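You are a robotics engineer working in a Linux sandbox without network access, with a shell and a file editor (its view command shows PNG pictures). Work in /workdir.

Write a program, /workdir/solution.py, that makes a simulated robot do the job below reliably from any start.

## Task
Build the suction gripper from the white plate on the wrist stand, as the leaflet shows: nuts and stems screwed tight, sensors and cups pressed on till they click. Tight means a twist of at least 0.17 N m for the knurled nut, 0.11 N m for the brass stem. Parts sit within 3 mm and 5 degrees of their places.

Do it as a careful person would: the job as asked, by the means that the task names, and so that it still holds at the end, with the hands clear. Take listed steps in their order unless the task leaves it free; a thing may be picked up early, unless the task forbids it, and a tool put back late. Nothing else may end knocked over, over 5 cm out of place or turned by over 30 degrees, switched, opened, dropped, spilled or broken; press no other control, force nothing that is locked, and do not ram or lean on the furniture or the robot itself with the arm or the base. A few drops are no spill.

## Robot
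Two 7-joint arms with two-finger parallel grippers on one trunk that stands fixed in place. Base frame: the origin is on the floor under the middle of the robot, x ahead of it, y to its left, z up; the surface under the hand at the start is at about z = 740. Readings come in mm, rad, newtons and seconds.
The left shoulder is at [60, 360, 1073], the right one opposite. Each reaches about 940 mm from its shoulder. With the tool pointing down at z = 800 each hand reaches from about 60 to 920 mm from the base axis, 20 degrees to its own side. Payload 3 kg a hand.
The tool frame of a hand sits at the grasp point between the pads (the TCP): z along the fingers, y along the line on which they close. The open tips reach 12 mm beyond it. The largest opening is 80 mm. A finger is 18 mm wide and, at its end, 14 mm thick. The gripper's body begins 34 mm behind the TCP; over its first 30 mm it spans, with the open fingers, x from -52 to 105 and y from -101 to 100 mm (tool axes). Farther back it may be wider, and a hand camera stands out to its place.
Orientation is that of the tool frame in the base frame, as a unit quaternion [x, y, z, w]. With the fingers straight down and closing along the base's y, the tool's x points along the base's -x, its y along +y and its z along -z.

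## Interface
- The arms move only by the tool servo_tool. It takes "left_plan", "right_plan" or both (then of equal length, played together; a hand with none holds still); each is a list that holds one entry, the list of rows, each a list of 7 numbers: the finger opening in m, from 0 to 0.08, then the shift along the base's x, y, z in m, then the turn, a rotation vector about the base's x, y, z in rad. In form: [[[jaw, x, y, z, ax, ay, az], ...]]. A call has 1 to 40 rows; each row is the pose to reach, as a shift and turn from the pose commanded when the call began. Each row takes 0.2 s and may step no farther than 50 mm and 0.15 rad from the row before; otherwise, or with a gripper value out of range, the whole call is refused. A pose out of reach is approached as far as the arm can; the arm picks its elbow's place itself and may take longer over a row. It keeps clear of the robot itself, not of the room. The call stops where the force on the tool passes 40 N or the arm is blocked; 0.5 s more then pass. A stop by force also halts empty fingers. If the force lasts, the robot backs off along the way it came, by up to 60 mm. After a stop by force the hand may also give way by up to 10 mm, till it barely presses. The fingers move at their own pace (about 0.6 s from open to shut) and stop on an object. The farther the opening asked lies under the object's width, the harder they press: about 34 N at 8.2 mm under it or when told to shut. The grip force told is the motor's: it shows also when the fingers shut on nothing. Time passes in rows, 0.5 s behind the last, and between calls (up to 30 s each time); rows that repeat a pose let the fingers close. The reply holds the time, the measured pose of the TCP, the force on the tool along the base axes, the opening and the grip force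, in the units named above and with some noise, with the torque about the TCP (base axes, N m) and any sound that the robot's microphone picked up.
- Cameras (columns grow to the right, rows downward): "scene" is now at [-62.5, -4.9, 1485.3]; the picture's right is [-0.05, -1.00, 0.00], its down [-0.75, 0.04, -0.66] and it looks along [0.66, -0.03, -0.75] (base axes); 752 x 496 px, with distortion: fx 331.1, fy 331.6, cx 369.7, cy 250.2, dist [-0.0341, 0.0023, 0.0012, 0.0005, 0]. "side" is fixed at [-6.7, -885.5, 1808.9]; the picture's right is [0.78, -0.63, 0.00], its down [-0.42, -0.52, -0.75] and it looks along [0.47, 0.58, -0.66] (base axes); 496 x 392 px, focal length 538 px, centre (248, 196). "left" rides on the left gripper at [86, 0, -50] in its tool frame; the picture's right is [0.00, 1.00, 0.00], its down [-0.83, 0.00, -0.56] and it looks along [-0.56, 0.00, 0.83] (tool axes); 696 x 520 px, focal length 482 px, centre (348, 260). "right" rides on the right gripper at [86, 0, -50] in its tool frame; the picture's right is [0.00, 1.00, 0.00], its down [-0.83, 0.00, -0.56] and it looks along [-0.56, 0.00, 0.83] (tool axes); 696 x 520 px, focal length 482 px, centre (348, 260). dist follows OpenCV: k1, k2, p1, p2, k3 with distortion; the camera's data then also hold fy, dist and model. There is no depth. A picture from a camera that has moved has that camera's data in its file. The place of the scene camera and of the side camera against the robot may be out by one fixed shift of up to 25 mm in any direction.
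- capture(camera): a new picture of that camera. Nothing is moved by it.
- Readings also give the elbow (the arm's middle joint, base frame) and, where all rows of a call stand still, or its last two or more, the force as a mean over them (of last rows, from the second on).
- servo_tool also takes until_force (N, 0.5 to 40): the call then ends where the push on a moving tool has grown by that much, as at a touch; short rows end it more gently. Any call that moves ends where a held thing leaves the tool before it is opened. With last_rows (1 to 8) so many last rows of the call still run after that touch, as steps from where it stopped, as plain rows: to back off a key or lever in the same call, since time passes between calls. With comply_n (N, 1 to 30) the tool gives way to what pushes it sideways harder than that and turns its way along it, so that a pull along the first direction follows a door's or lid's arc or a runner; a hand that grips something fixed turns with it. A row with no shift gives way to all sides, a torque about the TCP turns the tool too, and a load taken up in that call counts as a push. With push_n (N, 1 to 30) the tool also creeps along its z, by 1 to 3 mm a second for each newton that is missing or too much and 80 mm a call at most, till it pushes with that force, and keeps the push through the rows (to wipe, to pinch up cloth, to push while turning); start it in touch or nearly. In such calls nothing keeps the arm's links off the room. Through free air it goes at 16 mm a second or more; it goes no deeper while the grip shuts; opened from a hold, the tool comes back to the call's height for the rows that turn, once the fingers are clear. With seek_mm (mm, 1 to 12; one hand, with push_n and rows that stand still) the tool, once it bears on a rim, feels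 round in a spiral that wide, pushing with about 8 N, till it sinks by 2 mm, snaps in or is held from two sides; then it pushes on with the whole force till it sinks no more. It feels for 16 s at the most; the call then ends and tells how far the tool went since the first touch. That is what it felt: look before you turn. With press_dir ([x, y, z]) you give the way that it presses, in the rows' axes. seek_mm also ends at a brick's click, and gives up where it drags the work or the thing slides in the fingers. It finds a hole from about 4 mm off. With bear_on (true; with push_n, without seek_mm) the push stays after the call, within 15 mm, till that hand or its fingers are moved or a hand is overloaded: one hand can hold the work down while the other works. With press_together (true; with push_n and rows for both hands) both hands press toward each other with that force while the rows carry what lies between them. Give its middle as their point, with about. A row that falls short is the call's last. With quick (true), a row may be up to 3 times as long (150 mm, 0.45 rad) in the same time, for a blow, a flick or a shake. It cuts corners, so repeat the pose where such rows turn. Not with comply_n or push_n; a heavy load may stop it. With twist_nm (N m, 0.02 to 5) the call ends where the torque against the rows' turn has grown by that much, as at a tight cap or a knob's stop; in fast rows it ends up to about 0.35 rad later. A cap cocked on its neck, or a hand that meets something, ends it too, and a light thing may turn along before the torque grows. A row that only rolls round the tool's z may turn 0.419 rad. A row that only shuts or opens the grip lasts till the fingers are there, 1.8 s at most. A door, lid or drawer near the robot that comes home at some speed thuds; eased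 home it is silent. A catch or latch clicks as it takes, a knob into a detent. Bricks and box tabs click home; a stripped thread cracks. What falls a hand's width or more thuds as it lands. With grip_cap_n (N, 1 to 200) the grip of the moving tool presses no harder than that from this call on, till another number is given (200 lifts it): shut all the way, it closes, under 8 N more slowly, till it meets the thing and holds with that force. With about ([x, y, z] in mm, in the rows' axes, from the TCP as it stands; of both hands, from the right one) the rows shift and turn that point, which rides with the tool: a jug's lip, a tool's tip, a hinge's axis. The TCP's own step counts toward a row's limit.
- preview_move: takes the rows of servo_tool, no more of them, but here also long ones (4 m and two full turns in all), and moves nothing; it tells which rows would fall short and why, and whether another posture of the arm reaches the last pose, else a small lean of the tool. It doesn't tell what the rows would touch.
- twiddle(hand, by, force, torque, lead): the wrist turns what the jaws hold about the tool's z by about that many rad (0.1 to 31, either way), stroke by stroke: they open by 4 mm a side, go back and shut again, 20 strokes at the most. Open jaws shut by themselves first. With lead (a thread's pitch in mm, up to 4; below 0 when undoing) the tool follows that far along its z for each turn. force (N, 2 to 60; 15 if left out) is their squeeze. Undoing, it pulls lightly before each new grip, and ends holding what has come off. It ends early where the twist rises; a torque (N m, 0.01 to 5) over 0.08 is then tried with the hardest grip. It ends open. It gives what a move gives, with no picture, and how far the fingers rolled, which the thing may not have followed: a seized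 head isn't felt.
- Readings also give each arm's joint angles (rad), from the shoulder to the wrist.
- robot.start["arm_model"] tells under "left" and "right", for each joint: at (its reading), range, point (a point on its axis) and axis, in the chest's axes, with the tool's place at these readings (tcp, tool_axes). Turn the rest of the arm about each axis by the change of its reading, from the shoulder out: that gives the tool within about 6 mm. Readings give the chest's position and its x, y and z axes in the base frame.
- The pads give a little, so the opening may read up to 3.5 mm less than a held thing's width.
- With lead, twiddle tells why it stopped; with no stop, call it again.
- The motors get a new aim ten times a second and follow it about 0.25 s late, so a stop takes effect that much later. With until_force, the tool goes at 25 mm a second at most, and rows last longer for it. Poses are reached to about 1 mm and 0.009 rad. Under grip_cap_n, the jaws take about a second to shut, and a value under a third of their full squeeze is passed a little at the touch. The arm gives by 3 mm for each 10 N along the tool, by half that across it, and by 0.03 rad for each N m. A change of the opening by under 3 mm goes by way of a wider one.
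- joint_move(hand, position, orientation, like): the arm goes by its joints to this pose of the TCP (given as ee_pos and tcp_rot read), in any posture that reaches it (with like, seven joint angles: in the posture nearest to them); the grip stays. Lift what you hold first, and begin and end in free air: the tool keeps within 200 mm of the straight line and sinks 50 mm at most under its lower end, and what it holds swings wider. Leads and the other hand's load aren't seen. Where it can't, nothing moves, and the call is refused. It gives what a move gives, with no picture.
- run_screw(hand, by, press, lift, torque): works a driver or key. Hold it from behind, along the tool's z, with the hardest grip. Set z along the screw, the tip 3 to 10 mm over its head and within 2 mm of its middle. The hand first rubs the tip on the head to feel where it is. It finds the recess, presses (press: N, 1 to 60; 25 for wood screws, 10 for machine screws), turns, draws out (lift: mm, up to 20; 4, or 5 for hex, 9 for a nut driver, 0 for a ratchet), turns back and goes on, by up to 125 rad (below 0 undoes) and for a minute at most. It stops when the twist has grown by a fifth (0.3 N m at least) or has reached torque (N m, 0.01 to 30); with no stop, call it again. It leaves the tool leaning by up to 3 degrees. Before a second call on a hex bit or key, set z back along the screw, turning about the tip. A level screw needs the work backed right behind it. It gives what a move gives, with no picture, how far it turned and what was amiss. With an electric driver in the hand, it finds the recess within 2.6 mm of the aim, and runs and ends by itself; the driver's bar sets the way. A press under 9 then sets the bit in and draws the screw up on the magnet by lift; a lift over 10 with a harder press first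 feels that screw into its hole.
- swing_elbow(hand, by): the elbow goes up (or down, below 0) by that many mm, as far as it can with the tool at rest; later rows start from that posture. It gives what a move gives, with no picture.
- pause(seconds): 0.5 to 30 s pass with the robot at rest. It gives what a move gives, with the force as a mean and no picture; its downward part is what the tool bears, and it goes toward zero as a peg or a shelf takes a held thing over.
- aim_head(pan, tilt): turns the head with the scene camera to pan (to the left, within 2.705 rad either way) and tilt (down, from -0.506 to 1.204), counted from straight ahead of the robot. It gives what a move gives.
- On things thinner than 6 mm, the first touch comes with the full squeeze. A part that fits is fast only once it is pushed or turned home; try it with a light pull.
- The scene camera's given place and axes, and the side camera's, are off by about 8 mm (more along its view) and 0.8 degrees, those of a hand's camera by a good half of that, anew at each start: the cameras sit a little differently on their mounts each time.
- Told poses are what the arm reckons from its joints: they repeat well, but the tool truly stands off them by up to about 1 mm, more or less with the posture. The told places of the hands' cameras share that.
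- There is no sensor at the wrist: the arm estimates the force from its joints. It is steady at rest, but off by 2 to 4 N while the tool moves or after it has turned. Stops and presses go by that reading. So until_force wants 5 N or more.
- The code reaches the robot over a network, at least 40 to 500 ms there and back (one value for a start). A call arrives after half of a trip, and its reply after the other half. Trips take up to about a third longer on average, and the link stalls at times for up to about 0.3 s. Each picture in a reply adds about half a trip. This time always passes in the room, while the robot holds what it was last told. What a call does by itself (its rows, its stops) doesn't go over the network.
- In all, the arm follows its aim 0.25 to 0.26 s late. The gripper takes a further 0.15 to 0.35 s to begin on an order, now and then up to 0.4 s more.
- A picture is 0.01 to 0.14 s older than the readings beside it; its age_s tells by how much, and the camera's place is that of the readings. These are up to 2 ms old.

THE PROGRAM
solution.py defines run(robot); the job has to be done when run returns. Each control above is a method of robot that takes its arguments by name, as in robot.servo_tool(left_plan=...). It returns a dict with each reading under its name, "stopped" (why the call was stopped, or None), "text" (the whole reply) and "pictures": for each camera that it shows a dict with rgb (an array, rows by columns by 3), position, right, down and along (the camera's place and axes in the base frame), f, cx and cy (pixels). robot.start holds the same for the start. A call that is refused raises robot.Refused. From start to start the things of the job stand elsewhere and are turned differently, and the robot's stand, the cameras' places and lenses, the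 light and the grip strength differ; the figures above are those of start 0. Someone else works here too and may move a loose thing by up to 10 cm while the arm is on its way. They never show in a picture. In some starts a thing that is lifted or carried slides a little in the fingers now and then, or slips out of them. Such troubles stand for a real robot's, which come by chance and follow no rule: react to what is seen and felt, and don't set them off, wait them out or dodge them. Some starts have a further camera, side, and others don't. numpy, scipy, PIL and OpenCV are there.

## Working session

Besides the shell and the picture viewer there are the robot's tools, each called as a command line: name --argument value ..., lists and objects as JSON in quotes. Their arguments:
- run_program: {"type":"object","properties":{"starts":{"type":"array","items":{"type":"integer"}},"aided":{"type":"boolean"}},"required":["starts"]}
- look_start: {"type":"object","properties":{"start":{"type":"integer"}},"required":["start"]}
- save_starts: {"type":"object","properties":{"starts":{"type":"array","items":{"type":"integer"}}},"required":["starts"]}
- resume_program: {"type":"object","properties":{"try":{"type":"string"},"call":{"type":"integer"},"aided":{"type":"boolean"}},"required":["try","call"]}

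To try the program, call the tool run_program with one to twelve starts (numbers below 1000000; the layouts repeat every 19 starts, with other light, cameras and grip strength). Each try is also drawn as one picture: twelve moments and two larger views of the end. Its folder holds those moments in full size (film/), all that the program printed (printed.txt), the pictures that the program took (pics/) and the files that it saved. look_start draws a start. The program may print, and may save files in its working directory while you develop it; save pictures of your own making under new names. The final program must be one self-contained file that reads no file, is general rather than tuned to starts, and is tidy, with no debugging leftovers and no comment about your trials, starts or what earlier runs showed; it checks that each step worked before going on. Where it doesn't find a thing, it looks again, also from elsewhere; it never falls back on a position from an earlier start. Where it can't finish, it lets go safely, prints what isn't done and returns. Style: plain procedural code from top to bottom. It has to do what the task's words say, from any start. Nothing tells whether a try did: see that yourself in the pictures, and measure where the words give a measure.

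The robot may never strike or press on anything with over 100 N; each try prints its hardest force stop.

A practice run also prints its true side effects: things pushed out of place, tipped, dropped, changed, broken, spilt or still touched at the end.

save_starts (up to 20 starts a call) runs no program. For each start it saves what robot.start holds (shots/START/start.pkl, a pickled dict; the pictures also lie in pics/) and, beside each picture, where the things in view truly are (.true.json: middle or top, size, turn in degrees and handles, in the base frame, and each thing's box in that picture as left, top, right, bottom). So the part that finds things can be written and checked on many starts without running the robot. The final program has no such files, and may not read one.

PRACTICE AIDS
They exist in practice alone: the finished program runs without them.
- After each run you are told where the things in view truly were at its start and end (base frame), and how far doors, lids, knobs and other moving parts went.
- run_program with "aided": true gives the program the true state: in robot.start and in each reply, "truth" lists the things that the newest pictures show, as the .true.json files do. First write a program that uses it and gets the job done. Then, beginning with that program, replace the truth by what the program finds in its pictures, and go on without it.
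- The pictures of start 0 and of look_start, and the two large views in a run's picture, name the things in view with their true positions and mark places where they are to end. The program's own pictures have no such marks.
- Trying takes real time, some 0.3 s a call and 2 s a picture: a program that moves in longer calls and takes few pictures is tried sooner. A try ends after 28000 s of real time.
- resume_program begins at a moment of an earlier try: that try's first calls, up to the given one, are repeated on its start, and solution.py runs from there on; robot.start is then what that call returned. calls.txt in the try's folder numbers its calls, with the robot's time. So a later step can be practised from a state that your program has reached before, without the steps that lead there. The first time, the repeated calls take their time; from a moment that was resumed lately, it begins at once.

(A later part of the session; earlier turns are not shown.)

```bash
cd /workdir/dev; cat src/3* src/4*
```

```text
# ---------------------------------------------------------------------------------------------------------------------
# Finding the things
# ---------------------------------------------------------------------------------------------------------------------

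# Charts are level maps of the bench, with x along their columns and y along their rows.
CHART_CORNER, CHART_SIZE, CHART_STEP = np.array([250.0, -800.0]), (450, 800), 2.0


def on_chart(points):
    return (np.asarray(points)[..., :2] - CHART_CORNER) / CHART_STEP


def chart(views, colour, z):
    """A colour at the height z, as the mean over the views that show each place."""
    total, count = np.zeros((2, *CHART_SIZE[::-1]), np.float32)
    for view in views:
        lens = np.array([[view["f"], 0, view["centre"][0]], [0, view["f"], view["centre"][1]], [0, 0, 1]])
        level = np.column_stack([np.eye(3, 2) * CHART_STEP, np.append(CHART_CORNER, z) - view["eye"]])
        image = layer(view, colour)
        for tally, source in ((total, image), (count, np.ones_like(image))):
            tally += cv2.warpPerspective(source, lens @ view["axes"] @ level, CHART_SIZE,
                                         flags=cv2.INTER_LINEAR | cv2.WARP_INVERSE_MAP)
    return total / np.maximum(count, 1)


def footprint(thing, pieces):
    mask = np.zeros(CHART_SIZE[::-1], np.uint8)
    for piece in pieces:
        corners = np.round(on_chart(placed(thing, piece)) * 8).astype(np.int32)
        cv2.fillConvexPoly(mask, cv2.convexHull(corners), 1, shift=3)
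    return mask


def find_bench(views):
    green = cv2.erode((chart(views, "green", TABLE) > 0.6).astype(np.uint8), np.ones((5, 5)))
    patches = cv2.findContours(green, cv2.RETR_EXTERNAL, cv2.CHAIN_APPROX_SIMPLE)[0]
    if not patches:
        raise Setback("the bench is not to be seen")
    return cv2.fillConvexPoly(np.zeros_like(green), cv2.convexHull(max(patches, key=cv2.contourArea)), 1)


def matches(image, pieces, hidden, yaw, unseen=0):
    """For each place on a chart, the colour inside the pieces' footprint less that around it, where not hidden.

    What is unseen around the footprint gives no contrast.
    """
    centre, half = np.array(CHART_SIZE) // 2, int(span(np.vstack(pieces)[:, :2]).max() / CHART_STEP) + 8
    model = make("model", [*(CHART_CORNER + centre * CHART_STEP), 0], turned(yaw))
    window = np.s_[centre[1] - half:centre[1] + half + 1, centre[0] - half:centre[0] + half + 1]
    inside = footprint(model, pieces)[window]
    around = grown(inside, 5) > footprint(model, pieces + hidden)[window]
    return (cv2.filter2D(image, -1, inside / inside.sum(), borderType=cv2.BORDER_CONSTANT)
            - cv2.filter2D(image + unseen, -1, around / around.sum(), borderType=cv2.BORDER_CONSTANT))


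def features_of(thing):
    """The outlines by which a thing is placed finely."""
    kind = thing["kind"]
    if kind == "stand":
        return [([lathe((40, FLANGE_TOP - 0.5))], "rgb"), (SHAPES[kind][3:], "rgb"), (SHAPES[kind][:3], "rgb"),
                (SCREWS, "grey")]
    open_holes = kind == "plate" or kind == "spacer" and not thing["fitted"]
    edges = (HOLES[kind], "dark") if open_holes else (shown(kind, thing["fitted"]), "rgb")
    return coloured(kind, tilt_of(thing), thing["fitted"]) + [edges]


def find_large(views, kind, support=TABLE):
    """The best match for a large thing, or None. Of the leaflet, only the strip at its front edge is charted truly."""
    pieces, colour = coloured(kind)[0]
    pieces, hidden = ([slab(420, 50, 0) + [0, 71.5, 0]], pieces) if kind == "leaflet" else (pieces, [])
    top = support + pieces[0][:, 2].max()
    image = chart(views, colour, top) * cell["bench"]
    unseen = 1 - chart(views, "green", top) - chart(views, "not green", top)
    for other in things_of("plate", "holder", "stand") if kind != "spacer" else []:
        image *= 1 - footprint(other, SHAPES[other["kind"]])
    yaws = np.radians(np.arange(0, 180, 3))
    peaks = [cv2.minMaxLoc(matches(image, pieces, hidden, yaw, unseen))
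             for yaw in (yaws[:1] if kind == "stand" else yaws)]
    best = np.argmax([peak[1] for peak in peaks])
    _, score, _, (column, row) = peaks[best]
    if score < 0.45:
        return None
    if kind == "stand":
        image = cv2.getRectSubPix(chart(views, "grey", support + 13), (101, 101), (column, row))
        best = np.argmax([matches(image, SCREWS, [], yaw)[48:53, 48:53].max() for yaw in yaws])
    thing = make(kind, [*(CHART_CORNER + np.array([column, row]) * CHART_STEP), support], turned(yaws[best]))
    return dict(fit(views, thing, features_of(thing), [10, 10, 0, 0, 0, 0.1], (8, 4, 3))[0], score=score)


def as_it_lies(views, thing):
    """The spacer or plate as it was thought to lie or, if that matches clearly better, leaning, raised or on edge."""
    features = features_of(thing)
    thing, share = fit(views, thing, features, [8, 8, 1, 0.003, 0.003, 0.1], (8, 4, 1.5, 1))
    fits = [(thing, share + 0.15)]
    for angle in (0, np.pi / 2) if thing["kind"] == "spacer" else (0,):
        axes = thing["R"] @ Rotation.from_rotvec([angle, 0, 0]).as_matrix()
        guess = dict(thing, p=middle(thing) - axes[:, 2] * height_of(thing["kind"]) / 2, R=axes)
        guess = fit(views, guess, features[:1], [15, 15, 15, 0.2, 0.2, 0.1], (20, 12, 8, 5))[0]
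        guess, share = fit(views, guess, features, [3, 3, 3, 0.1, 0.1, 0.1], (3, 1.5, 1))
        fits.append((guess, share + 0.12 * (0.12 < tilt_of(guess) < 0.4)))
    trace("  lies", *[(brief(thing), round(share, 2)) for thing, share in fits])  # DEV
    return max(fits, key=lambda pair: pair[1])[0]


def solve_mount(views, plate):
    """The camera's true seat on the hand, from views of the plate; also the error that is left, in pixels."""
    holes = np.array([rim.mean(axis=0) for rim in HOLES["plate"]])
    sightings = []
    for view in views:
        rough = fit([view], plate, coloured("plate"), [10, 10, 5, 0.01, 0.01, 0.03], (18, 10, 4))[0]
        dark = (view["light"] < 0.6 * np.median(view["light"][silhouette(view, rough, SHAPES["plate"]) > 0]))
        _, _, stats, blobs = cv2.connectedComponentsWithStats(dark.astype(np.uint8))
        for hole, rim in zip(holes, HOLES["plate"]):
            place = placed(rough, hole)
            spots = on_level(view, blobs, place[2])
            areas = stats[:, 4] / pixels_per_mm(view, place) ** 2
            spots = spots[(span(spots - place) < 16) & (areas > 35) & (areas < 260)]
            if len(spots) == 1 and in_sight(view, project(view, spots[0] + 1.3 * (rim - hole))).all():
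                seen, share = fit([view], dict(rough, p=rough["p"] + spots[0] - place), [([rim], "dark")],
                                  [3, 3, 0, 0, 0, 0], (1.5, 1))
                if share > 0.6:
                    sightings.append((view, hole, project(view, placed(seen, hole))))
    if len({id(view) for view, _, _ in sightings}) < len(views) or len(sightings) < 3 * len(views):
        return np.zeros(6), np.inf

    def errors(guess):
        shifted = make("plate", plate["p"] + [*guess[6:8], 0], turned(heading(plate) + guess[8]))
        return np.concatenate([project(mounted(view, guess[:6]), placed(shifted, hole)) - pixel
                               for view, hole, pixel in sightings] + [guess[:3] / 15, guess[3:6] / 0.02])

    result = least_squares(errors, np.zeros(9), x_scale=[1, 1, 1, 0.005, 0.005, 0.005, 1, 1, 0.005], loss="soft_l1")
    return result.x[:6], np.sqrt(np.mean(result.fun[:-6] ** 2))


def supports(place):
    """The heights of what a part could rest on at this place."""
    heights = [TABLE]
    for thing in things_of("stand", "holder", "plate", "spacer"):
        piece = SHAPES[thing["kind"]][0]
        if (abs((place - thing["p"]) @ thing["R"])[:2] < piece.max(axis=0)[:2]).all():
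            heights.append(thing["p"][2] + piece[:, 2].max())
    return heights


def settled(views, thing, reaches, give=0.0, lean=0.0):
    """A small part fitted to the views as it rests, with its score; give and lean: the slack of height and tilt."""
    turning = 0.3 if thing["kind"] == "stem" or abs(thing["R"][2, 2]) < 0.9 else 0
    thing, share = fit(views, thing, features_of(thing), [5, 5, give, lean, lean, turning], reaches)
    return dict(thing, score=(2 * likeness(views, thing) + share) / 3 - 0.05 * (tilt_of(thing) > 0.5))


def explain(views, view, pixel, kinds):
    """The small part that best accounts for a patch of colour, or None."""
    levels = {level for z in (0, 25, 50, 75, 100) for level in supports(on_level(view, pixel, TABLE + z))}
    guesses = []
    for kind in kinds:
        centre = np.vstack(coloured(kind)[0][0]).mean(axis=0)
        for (tilt, foot), level in ((rest, level) for rest in RESTS[kind] for level in levels):
            for yaw in np.arange(0, 6.28, np.pi / 12) if np.sin(tilt) > 0.1 else (0, 0.5) if kind == "stem" else (0,):
                lift = turned(yaw, tilt) @ centre
                guess = make(kind, on_level(view, pixel, level + foot + lift[2]) - lift, turned(yaw, tilt))
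                if level in supports(middle(guess)):
                    guesses.append((likeness(views, guess), guess))
    guesses.sort(key=lambda pair: -pair[0])
    fitted = [settled(views, guess, (4, 2, 1.5)) for score, guess in guesses[:12]
              if score > max(0.25, guesses[0][0] - 0.15)]
    return max((thing for thing in fitted if thing["score"] > 0.4), key=lambda thing: thing["score"], default=None)


def patches(view, colour, thickest):
    """A pixel of each patch of this colour on the bench that no known thing explains: its middle or thickest spot."""
    scale = pixels_per_mm(view, on_level(view, view["centre"], TABLE))
    mask = cv2.morphologyEx((layer(view, colour) > 0.5).astype(np.uint8), cv2.MORPH_CLOSE,
                            np.ones((int(2 * scale) | 1,) * 2))
    for thing in cell["things"]:
        kind = thing["kind"]
        if COLOUR.get(kind) == colour or kind == "stand" and colour == "black":
            pieces = SHAPES[kind][1:2] if kind == "stand" else SHAPES[kind]
            mask &= 1 - grown(silhouette(view, thing, pieces), scale)[:len(mask)]
    mask = grown(1 - grown(1 - mask, 2.5 * scale), 2.5 * scale)
    count, labels, stats, centres = cv2.connectedComponentsWithStats(mask)
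    depth = cv2.distanceTransform(mask, cv2.DIST_L2, 5)
    for label in range(1, count):
        pixel = np.array(cv2.minMaxLoc(depth * (labels == label))[3]) if thickest else centres[label]
        place = on_level(view, pixel, TABLE + 15)
        if stats[label, 4] > (200 if colour == "black" else 70) * pixels_per_mm(view, place) ** 2 \
                and sample(cell["bench"], on_chart(place[None]))[0]:
            yield pixel


def find_small(views):
    """Adds the small parts that the views show and that are not known yet; later rounds tell touching ones apart."""
    for thickest in (False, True, True):
        colours = sorted({COLOUR[kind] for kind in missing() if kind in SEATS})
        spots = [(view, colour, pixel) for view, colour in product(views, colours)
                 for pixel in patches(view, colour, thickest)]
        for view, colour, pixel in sorted(spots, key=lambda spot: span(spot[2] - spot[0]["centre"] + [0, 80])):
            kinds = [kind for kind in SEATS if COLOUR[kind] == colour]
            known = things_of("leaflet", *kinds)
            if not any(within(hull(view, placed(thing, np.vstack(SHAPES[thing["kind"]])))[1], pixel[None])
                       for thing in known):
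                wanted = [kind for kind in kinds if len(things_of(kind)) - len(loose(kind)) < len(SEATS[kind])]
                part = explain(views, view, pixel, wanted)
                if part and all(span(middle(part) - middle(thing)) > 14 for thing in known):
                    cell["things"].append(part)


# ---------------------------------------------------------------------------------------------------------------------
# Room and reach
# ---------------------------------------------------------------------------------------------------------------------

def skin(pieces, step):
    """Points all over the pieces' faces, about a step apart."""
    points = []
    for corners in (piece[face] for piece in pieces for face in ConvexHull(piece).simplices):
        count = int(span(corners - np.roll(corners, 1, axis=0)).max() / step) + 1
        points += [np.array([i, j, count - i - j]) @ corners / count
                   for i in range(count + 1) for j in range(count + 1 - i)]
    points = np.array(points)
    points = points[np.argsort(-span(points))]
    return points[np.unique(np.round(points / step), axis=0, return_index=True)[1]]


SKIN = {kind: skin(pieces, {"leaflet": 14, "holder": 8, "plate": 7}.get(kind, 5)) for kind, pieces in SHAPES.items()}
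# Boxes in the tool frame round the gripper's body, the block on its back, the camera with its arm, and the wrist.
# They reach far back, so a pose that is clear can also be left along the fingers.
HAND_BOXES = [[(low, -half_width, -290), (high, half_width, front)] for low, high, half_width, front in (
    (-25, 25, 101, -34), (-52, 0, 21, -35), (68, 96, 21, -40), (0, 109, 21, -54), (-33, 33, 101, -65),
    (-54, 54, 101, -95))]


def obstacles(things, near=None):
    points = np.vstack([np.zeros(3)] + [placed(thing, SKIN[thing["kind"]]) for thing in things])
    return points if near is None else points[span(points - near[:3]) < 330]


def tool_at(pose):
    return make("tool", pose[:3], turned(pose[3], np.pi - pose[4]))


def backed(pose, distance, aside=0.0):
    """The pose drawn back along the fingers and shifted away from the camera's side."""
    return np.append(placed(tool_at(pose), [-aside, 0, -distance]), pose[3:])


def raised(pose, height):
    return pose + [0, 0, height, 0, 0]


def lowest(pitch, floor=TABLE):
    """The least height of the tool with the fingertips over the floor and the block on its back over the bench."""
    sine, cosine = np.sin(pitch), np.cos(pitch)
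    return 2.2 + max(floor + 12 * cosine + 9 * abs(sine), TABLE - 52 * sine - 35 * cosine)


def clearance(pose, opening, points, load=None):
    """The gap between the hand with its load and the points; 0 where the hand would touch the bench."""
    pad, tip, root = opening / 2 + np.array([0, 14, 27])
    boxes = [[(-9, -tip, -8), (9, -pad, 12)], [(-9, pad, -8), (9, tip, 12)], [(-12, -root, -34), (12, root, -8)],
             *HAND_BOXES]
    frame = tool_at(pose)
    if pose[2] + (np.array(boxes) * frame["R"][2]).min(axis=1).sum(axis=1).min() < TABLE + 1.5:
        return 0.0
    if load:
        corners = placed(load, SKIN[load["kind"]])
        boxes.append([corners.min(axis=0), corners.max(axis=0)])
    local = (points - frame["p"]) @ frame["R"]
    return min(span(local - np.clip(local, low, high)).min(initial=99) for low, high in boxes)


def shoulder(hand):
    return np.add(cell["robot"].start["chest position"], cell["arms"][hand]["point"][0])


def bearing(hand, place):
    way = place[:3] - shoulder(hand)
    return np.arctan2(way[1], way[0])


def winding(hand, pose):
    """About how far the last joint stands from the middle of its range."""
    return pose[3] - bearing(hand, pose) - SIDE[hand] * np.mean(cell["arms"][hand]["range"][6])


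def strain(hand, pose):
    """A rough cost for coming near the arm's limits at this pose; inf beyond them."""
    fingers = tool_at(pose)["R"][:, 2]
    flange = pose[:3] - 207 * fingers - shoulder(hand)
    stretch = np.hypot(flange @ fingers, span(np.cross(flange, fingers)) - 88)
    outward = fingers @ turned(bearing(hand, pose))[:, 0]
    crossing = span((flange + shoulder(hand) - shoulder(OTHER[hand]))[:2]) < 290
    if crossing or not 230 < stretch < 705 or abs(winding(hand, pose)) > 2.72 or outward > 0.15 + stretch / 900:
        return np.inf
    return max(stretch - 640, 0) / 6 + 8 * max(abs(winding(hand, pose)) - 1.9, 0) + 10 * max(outward - 0.2, 0)


# ---------------------------------------------------------------------------------------------------------------------
# Moving the arms
# ---------------------------------------------------------------------------------------------------------------------

def reading(hand, name):
    return np.array(cell["reply"][f"{hand}_{name}"], float)


def tool_of(hand):
    return make("tool", reading(hand, "ee_pos"), Rotation.from_quat(reading(hand, "tcp_rot")).as_matrix())


def pose_of(hand):
    aim = cell["aim"][hand]
    rough = bearing(hand, aim["p"]) + SIDE[hand] * reading(hand, "joint angles")[6]
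    return np.append(aim["p"], [rough + wrapped(heading(aim) - rough), np.arctan2(-aim["R"][2, 0], -aim["R"][2, 2])])


def rows_to(hand, poses):
    aim = cell["aim"][hand]
    return [np.append(pose[:3] - aim["p"], Rotation.from_matrix(tool_at(pose)["R"] @ aim["R"].T).as_rotvec())
            for pose in poses]


def as_plan(hand, rows):
    return {f"{hand}_plan": [[[cell["jaw"][hand] / 1000] + (np.array(row) / [1000, 1000, 1000, 1, 1, 1]).tolist()
                              for row in rows]]}


def send(hand, rows, **options):
    """Plays rows of shifts and turns, and keeps track of the commanded pose from which the next ones count."""
    cell["reply"] = cell["robot"].servo_tool(**as_plan(hand, rows), **options)
    cell["heard"] += " ".join(line for line in cell["reply"]["text"].splitlines() if line.startswith("heard"))
    aim, now = cell["aim"][hand], tool_of(hand)
    shift = aim["p"] + rows[-1][:3] - now["p"]
    turn = (Rotation.from_rotvec(rows[-1][3:]) * Rotation.from_matrix(aim["R"] @ now["R"].T)).as_rotvec()
    trust = 0.7 if span(shift) < 1.8 and span(turn) < 0.02 and not cell["reply"]["stopped"] else 0.0
    axes = Rotation.from_rotvec(trust * turn).as_matrix() @ now["R"]
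    cell["aim"][hand] = make("tool", now["p"] + trust * shift, axes)
    trace("send", hand, len(rows), options, now["p"], "off", shift, round(span(turn), 3), "F", reading(hand, "wrist_force"), "Tz", reading(hand, "ft_torque")[2], "open", reading(hand, "opening"), reading(hand, "grasp_force"), "q", np.round(reading(hand, "joint angles")[[0, 1, 2, 4, 6]], 1), extra())  # DEV
    if cell["load"] and hand == cell["hand"] and reading(hand, "opening") < 4:
        kind, cell["load"] = cell["load"]["kind"], None
        raise Setback(f"the {kind} has slipped out of the fingers")
    if not {"until_force", "push_n", "twist_nm"} & set(options):
        if cell["reply"]["stopped"] and (cell["load"] or "left the tool" not in cell["reply"]["stopped"]):
            raise Setback(f"the {hand} arm was stopped: {cell['reply']['stopped']}")
        if (span(shift) > 6 or span(turn) > 0.06) and now["p"][2] + shift[2] < HIGH_UP:
            raise Setback(f"the {hand} arm fell short")


def between(corners, shift, turn):
    """Poses along the lines between the corners, no more than a shift and a turn apart; each corner comes twice."""
    poses = []
    for start, end in zip(corners, corners[1:]):
        count = np.ceil(max(span((end - start)[:3]) / shift, span((end - start)[3:]) / turn) - 0.01)
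        if count > 0:
            poses += list(np.linspace(start, end, int(count) + 1)[1:]) + [end]
    return poses or [corners[-1]]


def move(hand, *corners, pace=45, **options):
    poses = between([pose_of(hand), *corners], pace, 0.135)
    while poses:
        turns = np.cumsum(span(np.diff(np.array([pose_of(hand)] + poses)[:, 3:], axis=0)))
        count = min(np.searchsorted(turns, 3.0), 40)
        send(hand, rows_to(hand, poses[:count]), **options)
        poses = [] if cell["reply"]["stopped"] else poses[count:]


def set_jaw(hand, opening, rows=1, **options):
    cell["jaw"][hand] = float(opening)
    send(hand, np.zeros((rows, 6)), **options)


def roll(hand, angle, step=0.41, **options):
    """Turns the upright hand clockwise as seen from above, sinking as a thread would."""
    angles = np.linspace(0, angle, int(abs(angle) / step) + 2)[1:]
    send(hand, np.outer(angles, [0, 0, -LEAD / (2 * np.pi), 0, 0, -1]), **options)


def route(start, goal, opening, things, load=None):
    """The corners of the lowest way up, across and down that keeps well clear of the things."""
    points = obstacles(things)
    for z in np.arange(max(start[2], goal[2]), 1200, 20):
        ends = [raised(start, z - start[2]), raised(goal, z - goal[2])]
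        if all(clearance(pose, opening, points, load) > 16 for pose in between(ends, 20, 0.12)):
            return ends + [goal]
    raise Setback("there is no clear way")


def can_reach(hand, *corners):
    rows = rows_to(hand, between([pose_of(hand), *corners], 400, 0.9))
    try:
        text = cell["robot"].preview_move(**as_plan(hand, rows))["text"]  # DEV
        trace("preview", hand, corners[-1], len(rows), text[:300])  # DEV
        return "every row is in reach" in text  # DEV
        return "every row is in reach" in cell["robot"].preview_move(**as_plan(hand, rows))["text"]
    except cell["robot"].Refused:
        trace("preview refused", sys.exc_info()[1])  # DEV
        return False


def park(hand):
    goal = np.array([380.0, 560 * SIDE[hand], TABLE + 300, 0, 0])
    if span(pose_of(hand) - goal) > 10:
        move(hand, *route(pose_of(hand), goal, cell["jaw"][hand], cell["things"]))


def unwind(hand):
    """Brings back the arm's plain posture once its shoulder joints have wound far against each other."""
    if abs(reading(hand, "joint angles")[2]) > 1.0:
        park(hand)
        like = np.array(cell["arms"][hand]["at"]) * [0, 1, 0, 1, 0, 1, 0]
        like[[0, 6]] = -SIDE[hand] * bearing(hand, pose_of(hand))
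        cell["reply"] = cell["robot"].joint_move(hand=hand, position=reading(hand, "ee_pos").tolist(),
                                                 orientation=reading(hand, "tcp_rot").tolist(), like=like.tolist())
        cell["aim"][hand] = tool_of(hand)
        trace("UNWOUND", hand, like, reading(hand, "joint angles"), extra())  # DEV


def work_with(hand):
    """Gets the other arm out of the way."""
    park(OTHER[hand])
    cell["hand"] = hand


def travel(hand, goal, pace=45):
    work_with(hand)
    move(hand, *route(pose_of(hand), goal, max(cell["jaw"][hand], reading(hand, "opening")), cell["things"],
                      cell["load"]), pace=pace)


def look(hand):
    """A view from the hand's camera, whose told place is brought in line with the told pose of the tool."""
    picture = cell["robot"].capture(camera=hand)["pictures"][hand]
    offsets = cell["offsets"][hand]
    offsets.append(picture["position"] - placed(tool_of(hand), CAMERA_IN_TOOL))
    return make_view(hand, dict(picture, position=picture["position"] - np.median(offsets[-5:], axis=0)))


def look_from(hand, pose):
    travel(hand, pose)
    return look(hand)


def look_closely(hand, pose, above=0.0):
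    """Two views, a steep and a slanting one, of the place where the fingers would be at this pose."""
    points, views = obstacles(cell["things"]), []
    work_with(hand)
    unwind(hand)
    for distance, aside in ((110, 40), (50, 0)):
        spots = [backed(pose, distance + above + more, shift) for more in range(0, 200, 15) for shift in (aside, 0)]
        spots = (spot for spot in spots
                 if strain(hand, spot) < np.inf and clearance(spot, cell["jaw"][hand], points) > 17
                 and (strain(hand, spot) == 0 or can_reach(hand, *route(pose_of(hand), spot, 80, cell["things"]))))
        views.append(look_from(hand, next(spots, backed(pose, distance + above))))
    return views
```

```bash
cd /workdir/dev; cat src/5*; cat src/7*
```

```text
# ---------------------------------------------------------------------------------------------------------------------
# Keeping track of the bench
# ---------------------------------------------------------------------------------------------------------------------

# Places (x, y, yaw) from which the left hand surveys the bench, in two rounds; the right hand mirrors them.
SURVEYS = ([(445, 420, 0), (595, 420, 0), (750, 420, 0), (740, 150, 0), (595, 150, 0), (445, 150, 0)],
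           [(450, 560, -0.9), (700, 580, -1.5), (760, 330, -1.8), (680, 60, -1.8), (560, 250, -1.0), (400, 30, -0.3)])


def calibrate(hand, plate):
    """Finds the camera's true seat by looking at the plate's holes with the hand turned three ways."""
    place = plate["p"] + [0, 55 * SIDE[hand], 0]
    views = [look_from(hand, np.append(place + height * UP, [bearing(hand, place) + SIDE[hand] * turn, 0]))
             for turn, height in ((0, 180), (1.5, 150), (0, 115), (-1.65, 150))]
    mount, error = solve_mount(views, plate)
    trace("MOUNT", hand, mount[:3], np.degrees(mount[3:]), error)  # DEV
    if error > 0.9:
        raise Setback(f"the {hand} camera's pictures of the plate do not agree")
    cell["mount"][hand] = mount


def find_things(views, kinds):
    """Adds the large things that are not known. A dropped plate may lie off its rest, and a spacer on the studs."""
    for kind in [kind for kind in kinds if not things_of(kind)]:
        astray = kind in HOLES and bool(things_of("rest"))
        levels = ([height_of("rest"), 0] if kind == "plate" else [0, STUD_TOP])[:1 + astray]
        found = [thing for thing in (find_large(views, kind, TABLE + level) for level in levels) if thing]
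        if found:
            best = max(found, key=lambda thing: thing["score"])
            cell["things"].append(as_it_lies(views, best) if astray else best)


def look_under_plate(hand):
    """Low views from the front of this hand's half of the plate, once that is on the stand."""
    places = [placed(plate, [x, 0, 0]) for plate in things_of("plate") for x in (-170, -60, 60, 170)
              if plate["fitted"] and x * plate["R"][1, 0] * SIDE[hand] > 0]
    return [look_from(hand, np.append(place + [-140, 0, 92], [0, 0.35])) for place in places]


def survey():
    """Forgets where the loose things were and finds them anew, from other places too if one is missing."""
    views = []
    for places in SURVEYS:
        for hand in sorted(SIDE, key=lambda name: name != cell["hand"]):
            cell["jaw"][hand] = 80.0
            unwind(hand)
            views += [look_from(hand, np.array([x, y * SIDE[hand], TABLE + 360, yaw * SIDE[hand], -0.21]))
                      for x, y, yaw in places]
            views += look_under_plate(hand) if places is SURVEYS[0] else []
        if not things_of("rest"):
            cell["bench"], cell["things"] = find_bench(views), []
            find_things(views, ("plate", "holder", "stand", "leaflet"))
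            if not things_of("plate"):
                continue
            for hand in sorted(SIDE, key=lambda name: name != cell["hand"]):
                if not cell["mount"][hand].any():
                    calibrate(hand, the("plate"))
            views = [mounted(view, cell["mount"][view["hand"]]) for view in views]
        cell["things"] = [thing for thing in cell["things"] if thing["fitted"]]
        find_things(views, ("plate", "holder", "stand", "leaflet", "spacer"))
        if not things_of("rest"):
            cell["things"].append(make("rest", [*the("plate")["p"][:2], TABLE], the("plate")["R"]))
        else:
            the("rest").update(find_large(views, "rest") or {})
        for thing in things_of("stand", "leaflet", "rest"):
            thing["fitted"] = True
        find_small(views)
        for kind, seats in SEATS.items():
            for spare in sorted(things_of(kind), key=lambda thing: -thing["fitted"] or -thing["score"])[len(seats):]:
                trace("EXTRA", brief(spare))  # DEV
                cell["things"] = others(spare)
        trace("SURVEY", *[brief(thing) for thing in cell["things"]])  # DEV
        if not missing():
            return


def gone(views, thing):
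    """Whether the views show bare bench where the thing should be."""
    pieces, shares = coloured(thing["kind"])[0][0], []
    for view in views:
        if ((placed(thing, np.vstack(pieces)) - view["eye"]) @ view["axes"][2]).min() > 30:
            inside = 1 - grown(1 - silhouette(view, thing, pieces), 3 * pixels_per_mm(view, thing["p"]))
            green = layer(view, "green")[inside[:int(view["floor"])] > 0]
            if len(green) > 50 * pixels_per_mm(view, thing["p"]) ** 2:
                shares.append(green.mean())
    return min(shares, default=0) > 0.6


def inspect(hand, thing, grasp):
    """Looks closely at a thing that is about to be picked up and corrects what is known of it."""
    kind = thing["kind"]
    cell["jaw"][hand] = opening_for(kind)
    views = look_closely(hand, grasp)
    cell["things"] = others(thing)
    if kind in SEATS:
        spot = placed(thing, np.vstack(coloured(kind)[0][0]).mean(axis=0))
        found = settled(views, thing, (5, 3, 1.5))
        if found["score"] < 0.55 or tilt_of(found) > 0.5:
            again = explain(views, views[0], project(views[0], spot), [kind])
            found = dict(again, moves=thing["moves"]) if again and again["score"] > found["score"] else found
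        found = settled(views, found, (1.5, 1), give=0.3)
        if found["score"] < 0.7 and span(obstacles(cell["things"]) - middle(found)).min() < 25:
            leaning = settled(views, found, (4, 3, 2, 1.5, 1), give=4, lean=0.3)
            trace("  leaning", brief(leaning), "flat", brief(found))  # DEV
            found = leaning if leaning["score"] > found["score"] + 0.12 else found
    else:
        found = as_it_lies(views, thing)
    latest, share = fit(views[-1:], found, features_of(found), [5, 5, 0, 0, 0, 0], (4, 2, 1))
    trace("INSPECT", hand, brief(thing), "->", brief(found), "last view", round(share, 2), latest["p"] - found["p"])  # DEV
    if share < 0.22 or span(latest["p"] - found["p"]) > 2.5 or kind in SEATS and found["score"] < 0.35:
        raise Setback(f"the {kind} is no longer where it was")
    for other in loose(*SHAPES):
        if span(other["p"] - thing["p"]) < 200 and gone(views, other):
            trace("GONE", brief(other))  # DEV
            raise Setback(f"the {other['kind']} next to the {kind} is no longer where it was")
    cell["things"].append(found)
    cell["inspected"] = (hand, found, grasp)


# ---------------------------------------------------------------------------------------------------------------------
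# Fitting the parts
# ---------------------------------------------------------------------------------------------------------------------

def choose_hand(seat):
    """The hand for a seat, and its pose with the part home."""
    kind, options = seat["kind"], []
    points = obstacles(cell["things"] if kind in SEATS else [], seat["p"])
    points = points[points[:, 2] > seat["p"][2] + GRIP_HEIGHT[kind] - 13]
    for hand in SIDE:
        detour = 0 if ways_to_hold(filter(upright, loose(kind)), [hand], True) else 8
        for quarter in range(-6, 7, 1 if kind in SEATS else 2):
            pose = np.append(placed(seat, UP * GRIP_HEIGHT[kind]), [heading(seat) + quarter * np.pi / 2, 0])
            gap = clearance(pose, opening_for(kind), points)
            if gap > 3 or kind == "nut":
                options.append((2 * strain(hand, pose) + abs(winding(hand, pose)) + detour + 2 * (hand != cell["hand"])
                                + (0 if kind == "nut" else 100 / min(gap, 12)), hand, pose))
    for cost, hand, pose in sorted(options, key=lambda option: option[0]):
        if cost < np.inf:
            work_with(hand)
            if can_reach(hand, *path_over(pose_of(hand), pose, cell["things"])):
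                return hand, pose
    raise Setback(f"no hand reaches the place of the {kind}")


def look_at_seat(hand, pose, kind):
    cell["jaw"][hand] = opening_for(kind)
    return look_closely(hand, pose, above=0 if kind in SEATS else 40)


def measure_seat(views, kind, offset):
    """The part as it is to sit, by what the views show of the stand, the plate or the stem that takes it."""
    if kind == "cup":
        stem = part_on(seat_of("stem", offset), views)
        if not stem:
            raise Setback("the stem for the cup is not to be seen")
        stem = dict(stem, p=np.append(stem["p"][:2], TABLE + HOME["stem"]), R=turned(heading(stem)))
        stem, share = fit(views, stem, features_of(stem), [2, 2, 0.2, 0, 0, 0.1], (1.5, 1))
        seat = make(kind, placed(stem, (HOME[kind] - HOME["stem"]) * UP), seat_of(kind)["R"])
    elif kind in SEATS:
        plate, fitted = the("plate"), [thing for thing in things_of(*SEATS) if thing["fitted"]]
        holes = [rim for rim in HOLES["plate"]
                 if all(span(placed(plate, rim.mean(axis=0)) - thing["p"]) > 20 for thing in fitted)]
        plate = fit(views, plate, coloured("plate") + [(holes, "dark")], [2, 2, 0.5, 0, 0, 0.01], (4, 2, 1))[0]
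        seat = make(kind, placed(plate, [offset, 0, HOME[kind] - HOME["plate"]]), plate["R"])
        trace("  plate", brief(seat))  # DEV
        seat, share = fit(views, seat, SEAT_MARKS[kind], [1, 1, 0.2, 0, 0, 0], (2, 1, 0.7))
    else:
        stand, share = fit(views, the("stand"), features_of(the("stand")), [3, 3, 0, 0, 0, 0.002], (4, 2, 1))
        seat = make(kind, placed(stand, UP * HOME[kind]), stand["R"])
    if share < 0.2:
        raise Setback(f"the place of the {kind} is not to be seen")
    trace("SEAT", brief(seat), round(share, 2))  # DEV
    return seat


def part_on(seat, views):
    """The part that the views show on this seat, or None."""
    kind, found = seat["kind"], []
    for lift in np.arange(0, MEETS[kind] + 1, 3.5):
        for yaw in (0, 0.35, 0.7) if kind == "stem" else (0,):
            guess = dict(make(kind, seat["p"] + lift * UP, turned(heading(seat) + yaw)), fitted=True)
            lean = 0.02 if kind in SEATS else 0.005
            part, share = fit(views, guess, features_of(guess), [2, 2, 2, lean, lean, 0.2], (3, 1.5, 1))
            found.append(dict(part, score=share if kind in HOLES else (2 * likeness(views, part) + share) / 3))
    part = max(found, key=lambda thing: thing["score"])
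    trace("ON SEAT", brief(part), "off", part["p"] - seat["p"])  # DEV
    return part if part["score"] > 0.42 else None


def height_over(hand, seat):
    return carried_by(tool_of(hand), cell["load"])["p"][2] - seat["p"][2]


def squared(pose, seat):
    return np.append(pose[:3], [pose[3] + wrapped(heading(seat) - pose[3], np.pi / 2), 0])


def bring_over(hand, pose, seat):
    """Brings the load from the front to just over its seat."""
    kind = seat["kind"]
    pose = squared(pose, seat)
    if kind in SEATS:
        in_front = np.array([pose[0] - 150, pose[1], pose_of(hand)[2], *pose[3:]])
        move(hand, *route(pose_of(hand), in_front, WIDTH[kind], cell["things"], cell["load"])[:2])
    travel(hand, raised(pose, MEETS[kind] + 22), pace=20)
    if not check_load(hand):
        raise Setback(f"the {kind} has slid in the fingers")
    pose[:3] += seat["p"] - carried_by(tool_at(pose), cell["load"])["p"]
    move(hand, raised(pose, MEETS[kind] + 4), pace=15)


def insert(hand, seat):
    """Lowers the load till it has entered its seat, feeling for the way in if need be."""
    kind = seat["kind"]
    move(hand, raised(pose_of(hand), -1.5 - height_over(hand, seat)), pace=4 if kind in HOLES else 2.5, until_force=8)
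    trace("TOUCH", kind, carried_by(tool_of(hand), cell["load"])["p"] - seat["p"])  # DEV
    for search in ({}, {"seek_mm": 4}):
        if height_over(hand, seat) > ENTERED[kind]:
            send(hand, np.zeros((6, 6)), push_n=8, **search)
            trace("PUSHED", kind, search, carried_by(tool_of(hand), cell["load"])["p"] - seat["p"])  # DEV
    if height_over(hand, seat) > ENTERED[kind]:
        note_part(None)
        raise Setback(f"the {kind} does not go in")
    note_part(dict(carried_by(tool_of(hand), cell["load"]), fitted=True))


def note_part(part):
    """Keeps the part that is on the present seat, or None."""
    cell["things"] = others(cell["part"]) + ([part] if part else [])
    cell["part"] = part


def press_home(hand, seat):
    """Presses the load down, harder each time, till it clicks; if nothing was heard, it has to stand a light pull."""
    for force in (12, 17, 23, 30):
        if not clicked():
            move(hand, raised(pose_of(hand), -MEETS[seat["kind"]] - force / 2), pace=1.2, until_force=force)
            trace("PRESS", force, carried_by(tool_of(hand), cell["load"])["p"] - seat["p"], cell["heard"])  # DEV
    if not clicked():
        move(hand, raised(pose_of(hand), 6), pace=1.2, until_force=6)
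        if not cell["reply"]["stopped"] or height_over(hand, seat) > 2:
            raise Setback(f"the {seat['kind']} did not click")


def clicked():
    return "snap" in cell["heard"] or "click" in cell["heard"]


def room_to_roll(hand):
    """How far the hand can turn clockwise and back, with a margin."""
    return np.abs(cell["reply"][f"{hand} joints allow a turn about the tool's z of"]) - 0.2


def spin(hand, angle):
    """Turns what the fingers hold clockwise; returns how far the hand went."""
    room = room_to_roll(hand)[0]
    roll(hand, min(angle, room), twist_nm=1.5)
    return room - room_to_roll(hand)[0]


def wrench(hand, kind):
    """Turns the part with a hard grip till it stands still and its edges prise the fingers apart.

    Returns the twist that it bore then, which is what the reading drops by on letting go; None if it kept turning.
    """
    set_jaw(hand, 0, grip_cap_n=32)
    openings = [reading(hand, "opening")]
    while len(openings) < 10 and openings[-1] < min(openings) + 0.6:
        spin(hand, 0.15)
        openings.append(reading(hand, "opening"))
    twist = reading(hand, "ft_torque")[2]
    set_jaw(hand, WIDTH[kind] + 9)
    trace("WRENCH", kind, np.array(openings), round(twist - reading(hand, "ft_torque")[2], 2))  # DEV
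    return twist - reading(hand, "ft_torque")[2] if openings[-1] >= min(openings) + 0.6 else None


def screw_tight(hand, seat):
    """Runs the load down its thread with a light grip, stroke by stroke, and then tightens it."""
    kind = seat["kind"]
    turns = spin(hand, 3.5) / (2 * np.pi)
    let_go(hand, WIDTH[kind] + 9, 4)
    for _ in range(int(TURNS[kind]) + 8):
        roll(hand, -room_to_roll(hand)[1])
        height = GRIP_HEIGHT[kind] + 1 + max(TURNS[kind] - turns, 0)
        move(hand, np.append(seat["p"] + height * UP, [pose_of(hand)[3], 0]))
        while turns > TURNS[kind] and room_to_roll(hand)[0] > 1.4:
            twist = wrench(hand, kind)
            if twist is None:
                break
            if twist > TIGHT[kind] + 0.06:
                return
        set_jaw(hand, 0, grip_cap_n=8)
        turns += spin(hand, 7) / (2 * np.pi)
        set_jaw(hand, WIDTH[kind] + 9)
    raise Setback(f"the {kind} does not get tight")


def fit_part(kind, offset):
    """Puts one part in its place, makes it fast and checks how it sits; one that is there already is gripped anew."""
    make_room()
    if cell["part"]:
        hand, pose, seat = cell["seat"]
        cell["jaw"][hand] = opening_for(kind)
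        grasp = np.append(placed(cell["part"], UP * GRIP_HEIGHT[kind]), pose[3:])
        grasp[2] = max(grasp[2], pose[2])
        travel(hand, raised(grasp, 50))
        move(hand, grasp, until_force=12)
        cell["load"] = held_by(tool_of(hand), cell["part"])
        set_jaw(hand, 0, grip_cap_n=8 if kind in TIGHT else 200)
    else:
        hand, pose = choose_hand(seat_of(kind, offset))
        seat = measure_seat(look_at_seat(hand, pose, kind), kind, offset)
        fetch(hand, kind)
        cell["seat"], cell["heard"] = (hand, pose, seat), ""
        bring_over(hand, pose, seat)
    insert(hand, seat)
    if kind in TIGHT:
        screw_tight(hand, seat)
    elif kind in SEATS:
        press_home(hand, seat)
    else:
        move(hand, squared(pose_of(hand), seat))
    let_go(hand, opening_for(kind))
    part = part_on(seat, look_at_seat(hand, pose, kind))
    if not part or span((part["p"] - seat["p"])[:2]) > 3 or part["p"][2] > seat["p"][2] + 2.8 \
            or tilt_of(part) > np.radians(5):
        raise Setback(f"the {kind} does not sit right")
    note_part(dict(part, p=np.append(part["p"][:2], TABLE + HOME[kind]), R=turned(heading(part))))
    cell["part"] = cell["seat"] = None


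def clear_hand():
    """After a setback: sets down what the hand carries, or lets go of what sits on the stand, and draws back."""
    hand = cell["hand"]
    if cell["load"] and not cell["part"]:
        move(hand, backed(pose_of(hand), 50), pace=15, until_force=25)
        set_down(hand)
    elif pose_of(hand)[2] < HIGH_UP:
        let_go(hand, cell["jaw"][hand])


def recover():
    """Frees the hand and looks whether the part that it was fitting has stayed on its seat."""
    clear_hand()
    if cell["seat"]:
        hand, pose, seat = cell["seat"]
        note_part(part_on(seat, look_at_seat(hand, pose, seat["kind"])))
        cell["seat"] = cell["part"] and cell["seat"]


def run(robot):
    start = robot.start
    cell.update(robot=robot, reply=start, arms=start["arm_model"], things=[], tint={}, heard="", hand="left",
                load=None, seat=None, part=None, inspected=(None, None, None), jaw={hand: 80.0 for hand in SIDE},
                mount={hand: np.zeros(6) for hand in SIDE}, offsets={hand: [] for hand in SIDE})
    cell["aim"] = {hand: tool_of(hand) for hand in SIDE}
    steps, setbacks = STEPS, 0
    steps = dev_start(steps)  # DEV
    while steps and setbacks < 14:
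        try:
            if setbacks:
                recover()
            if setbacks or not cell["things"]:
                survey()
            dev_step(steps)  # DEV
            fit_part(*steps[0])
            steps, setbacks = steps[1:], 0
        except (Setback, robot.Refused) as setback:
            print(f"Setback with the {steps[0][0]}: {setback}")
            dev_setback(setback)  # DEV
            setbacks += 1
    try:
        if steps:
            clear_hand()
        park(cell["hand"])
    except (Setback, robot.Refused) as setback:
        print(f"The hand could not be drawn clear: {setback}")
    if steps:
        print("Not done:", ", ".join(f"{kind} at {offset} mm" for kind, offset in steps))
    else:
        print("The suction gripper is built.")
```

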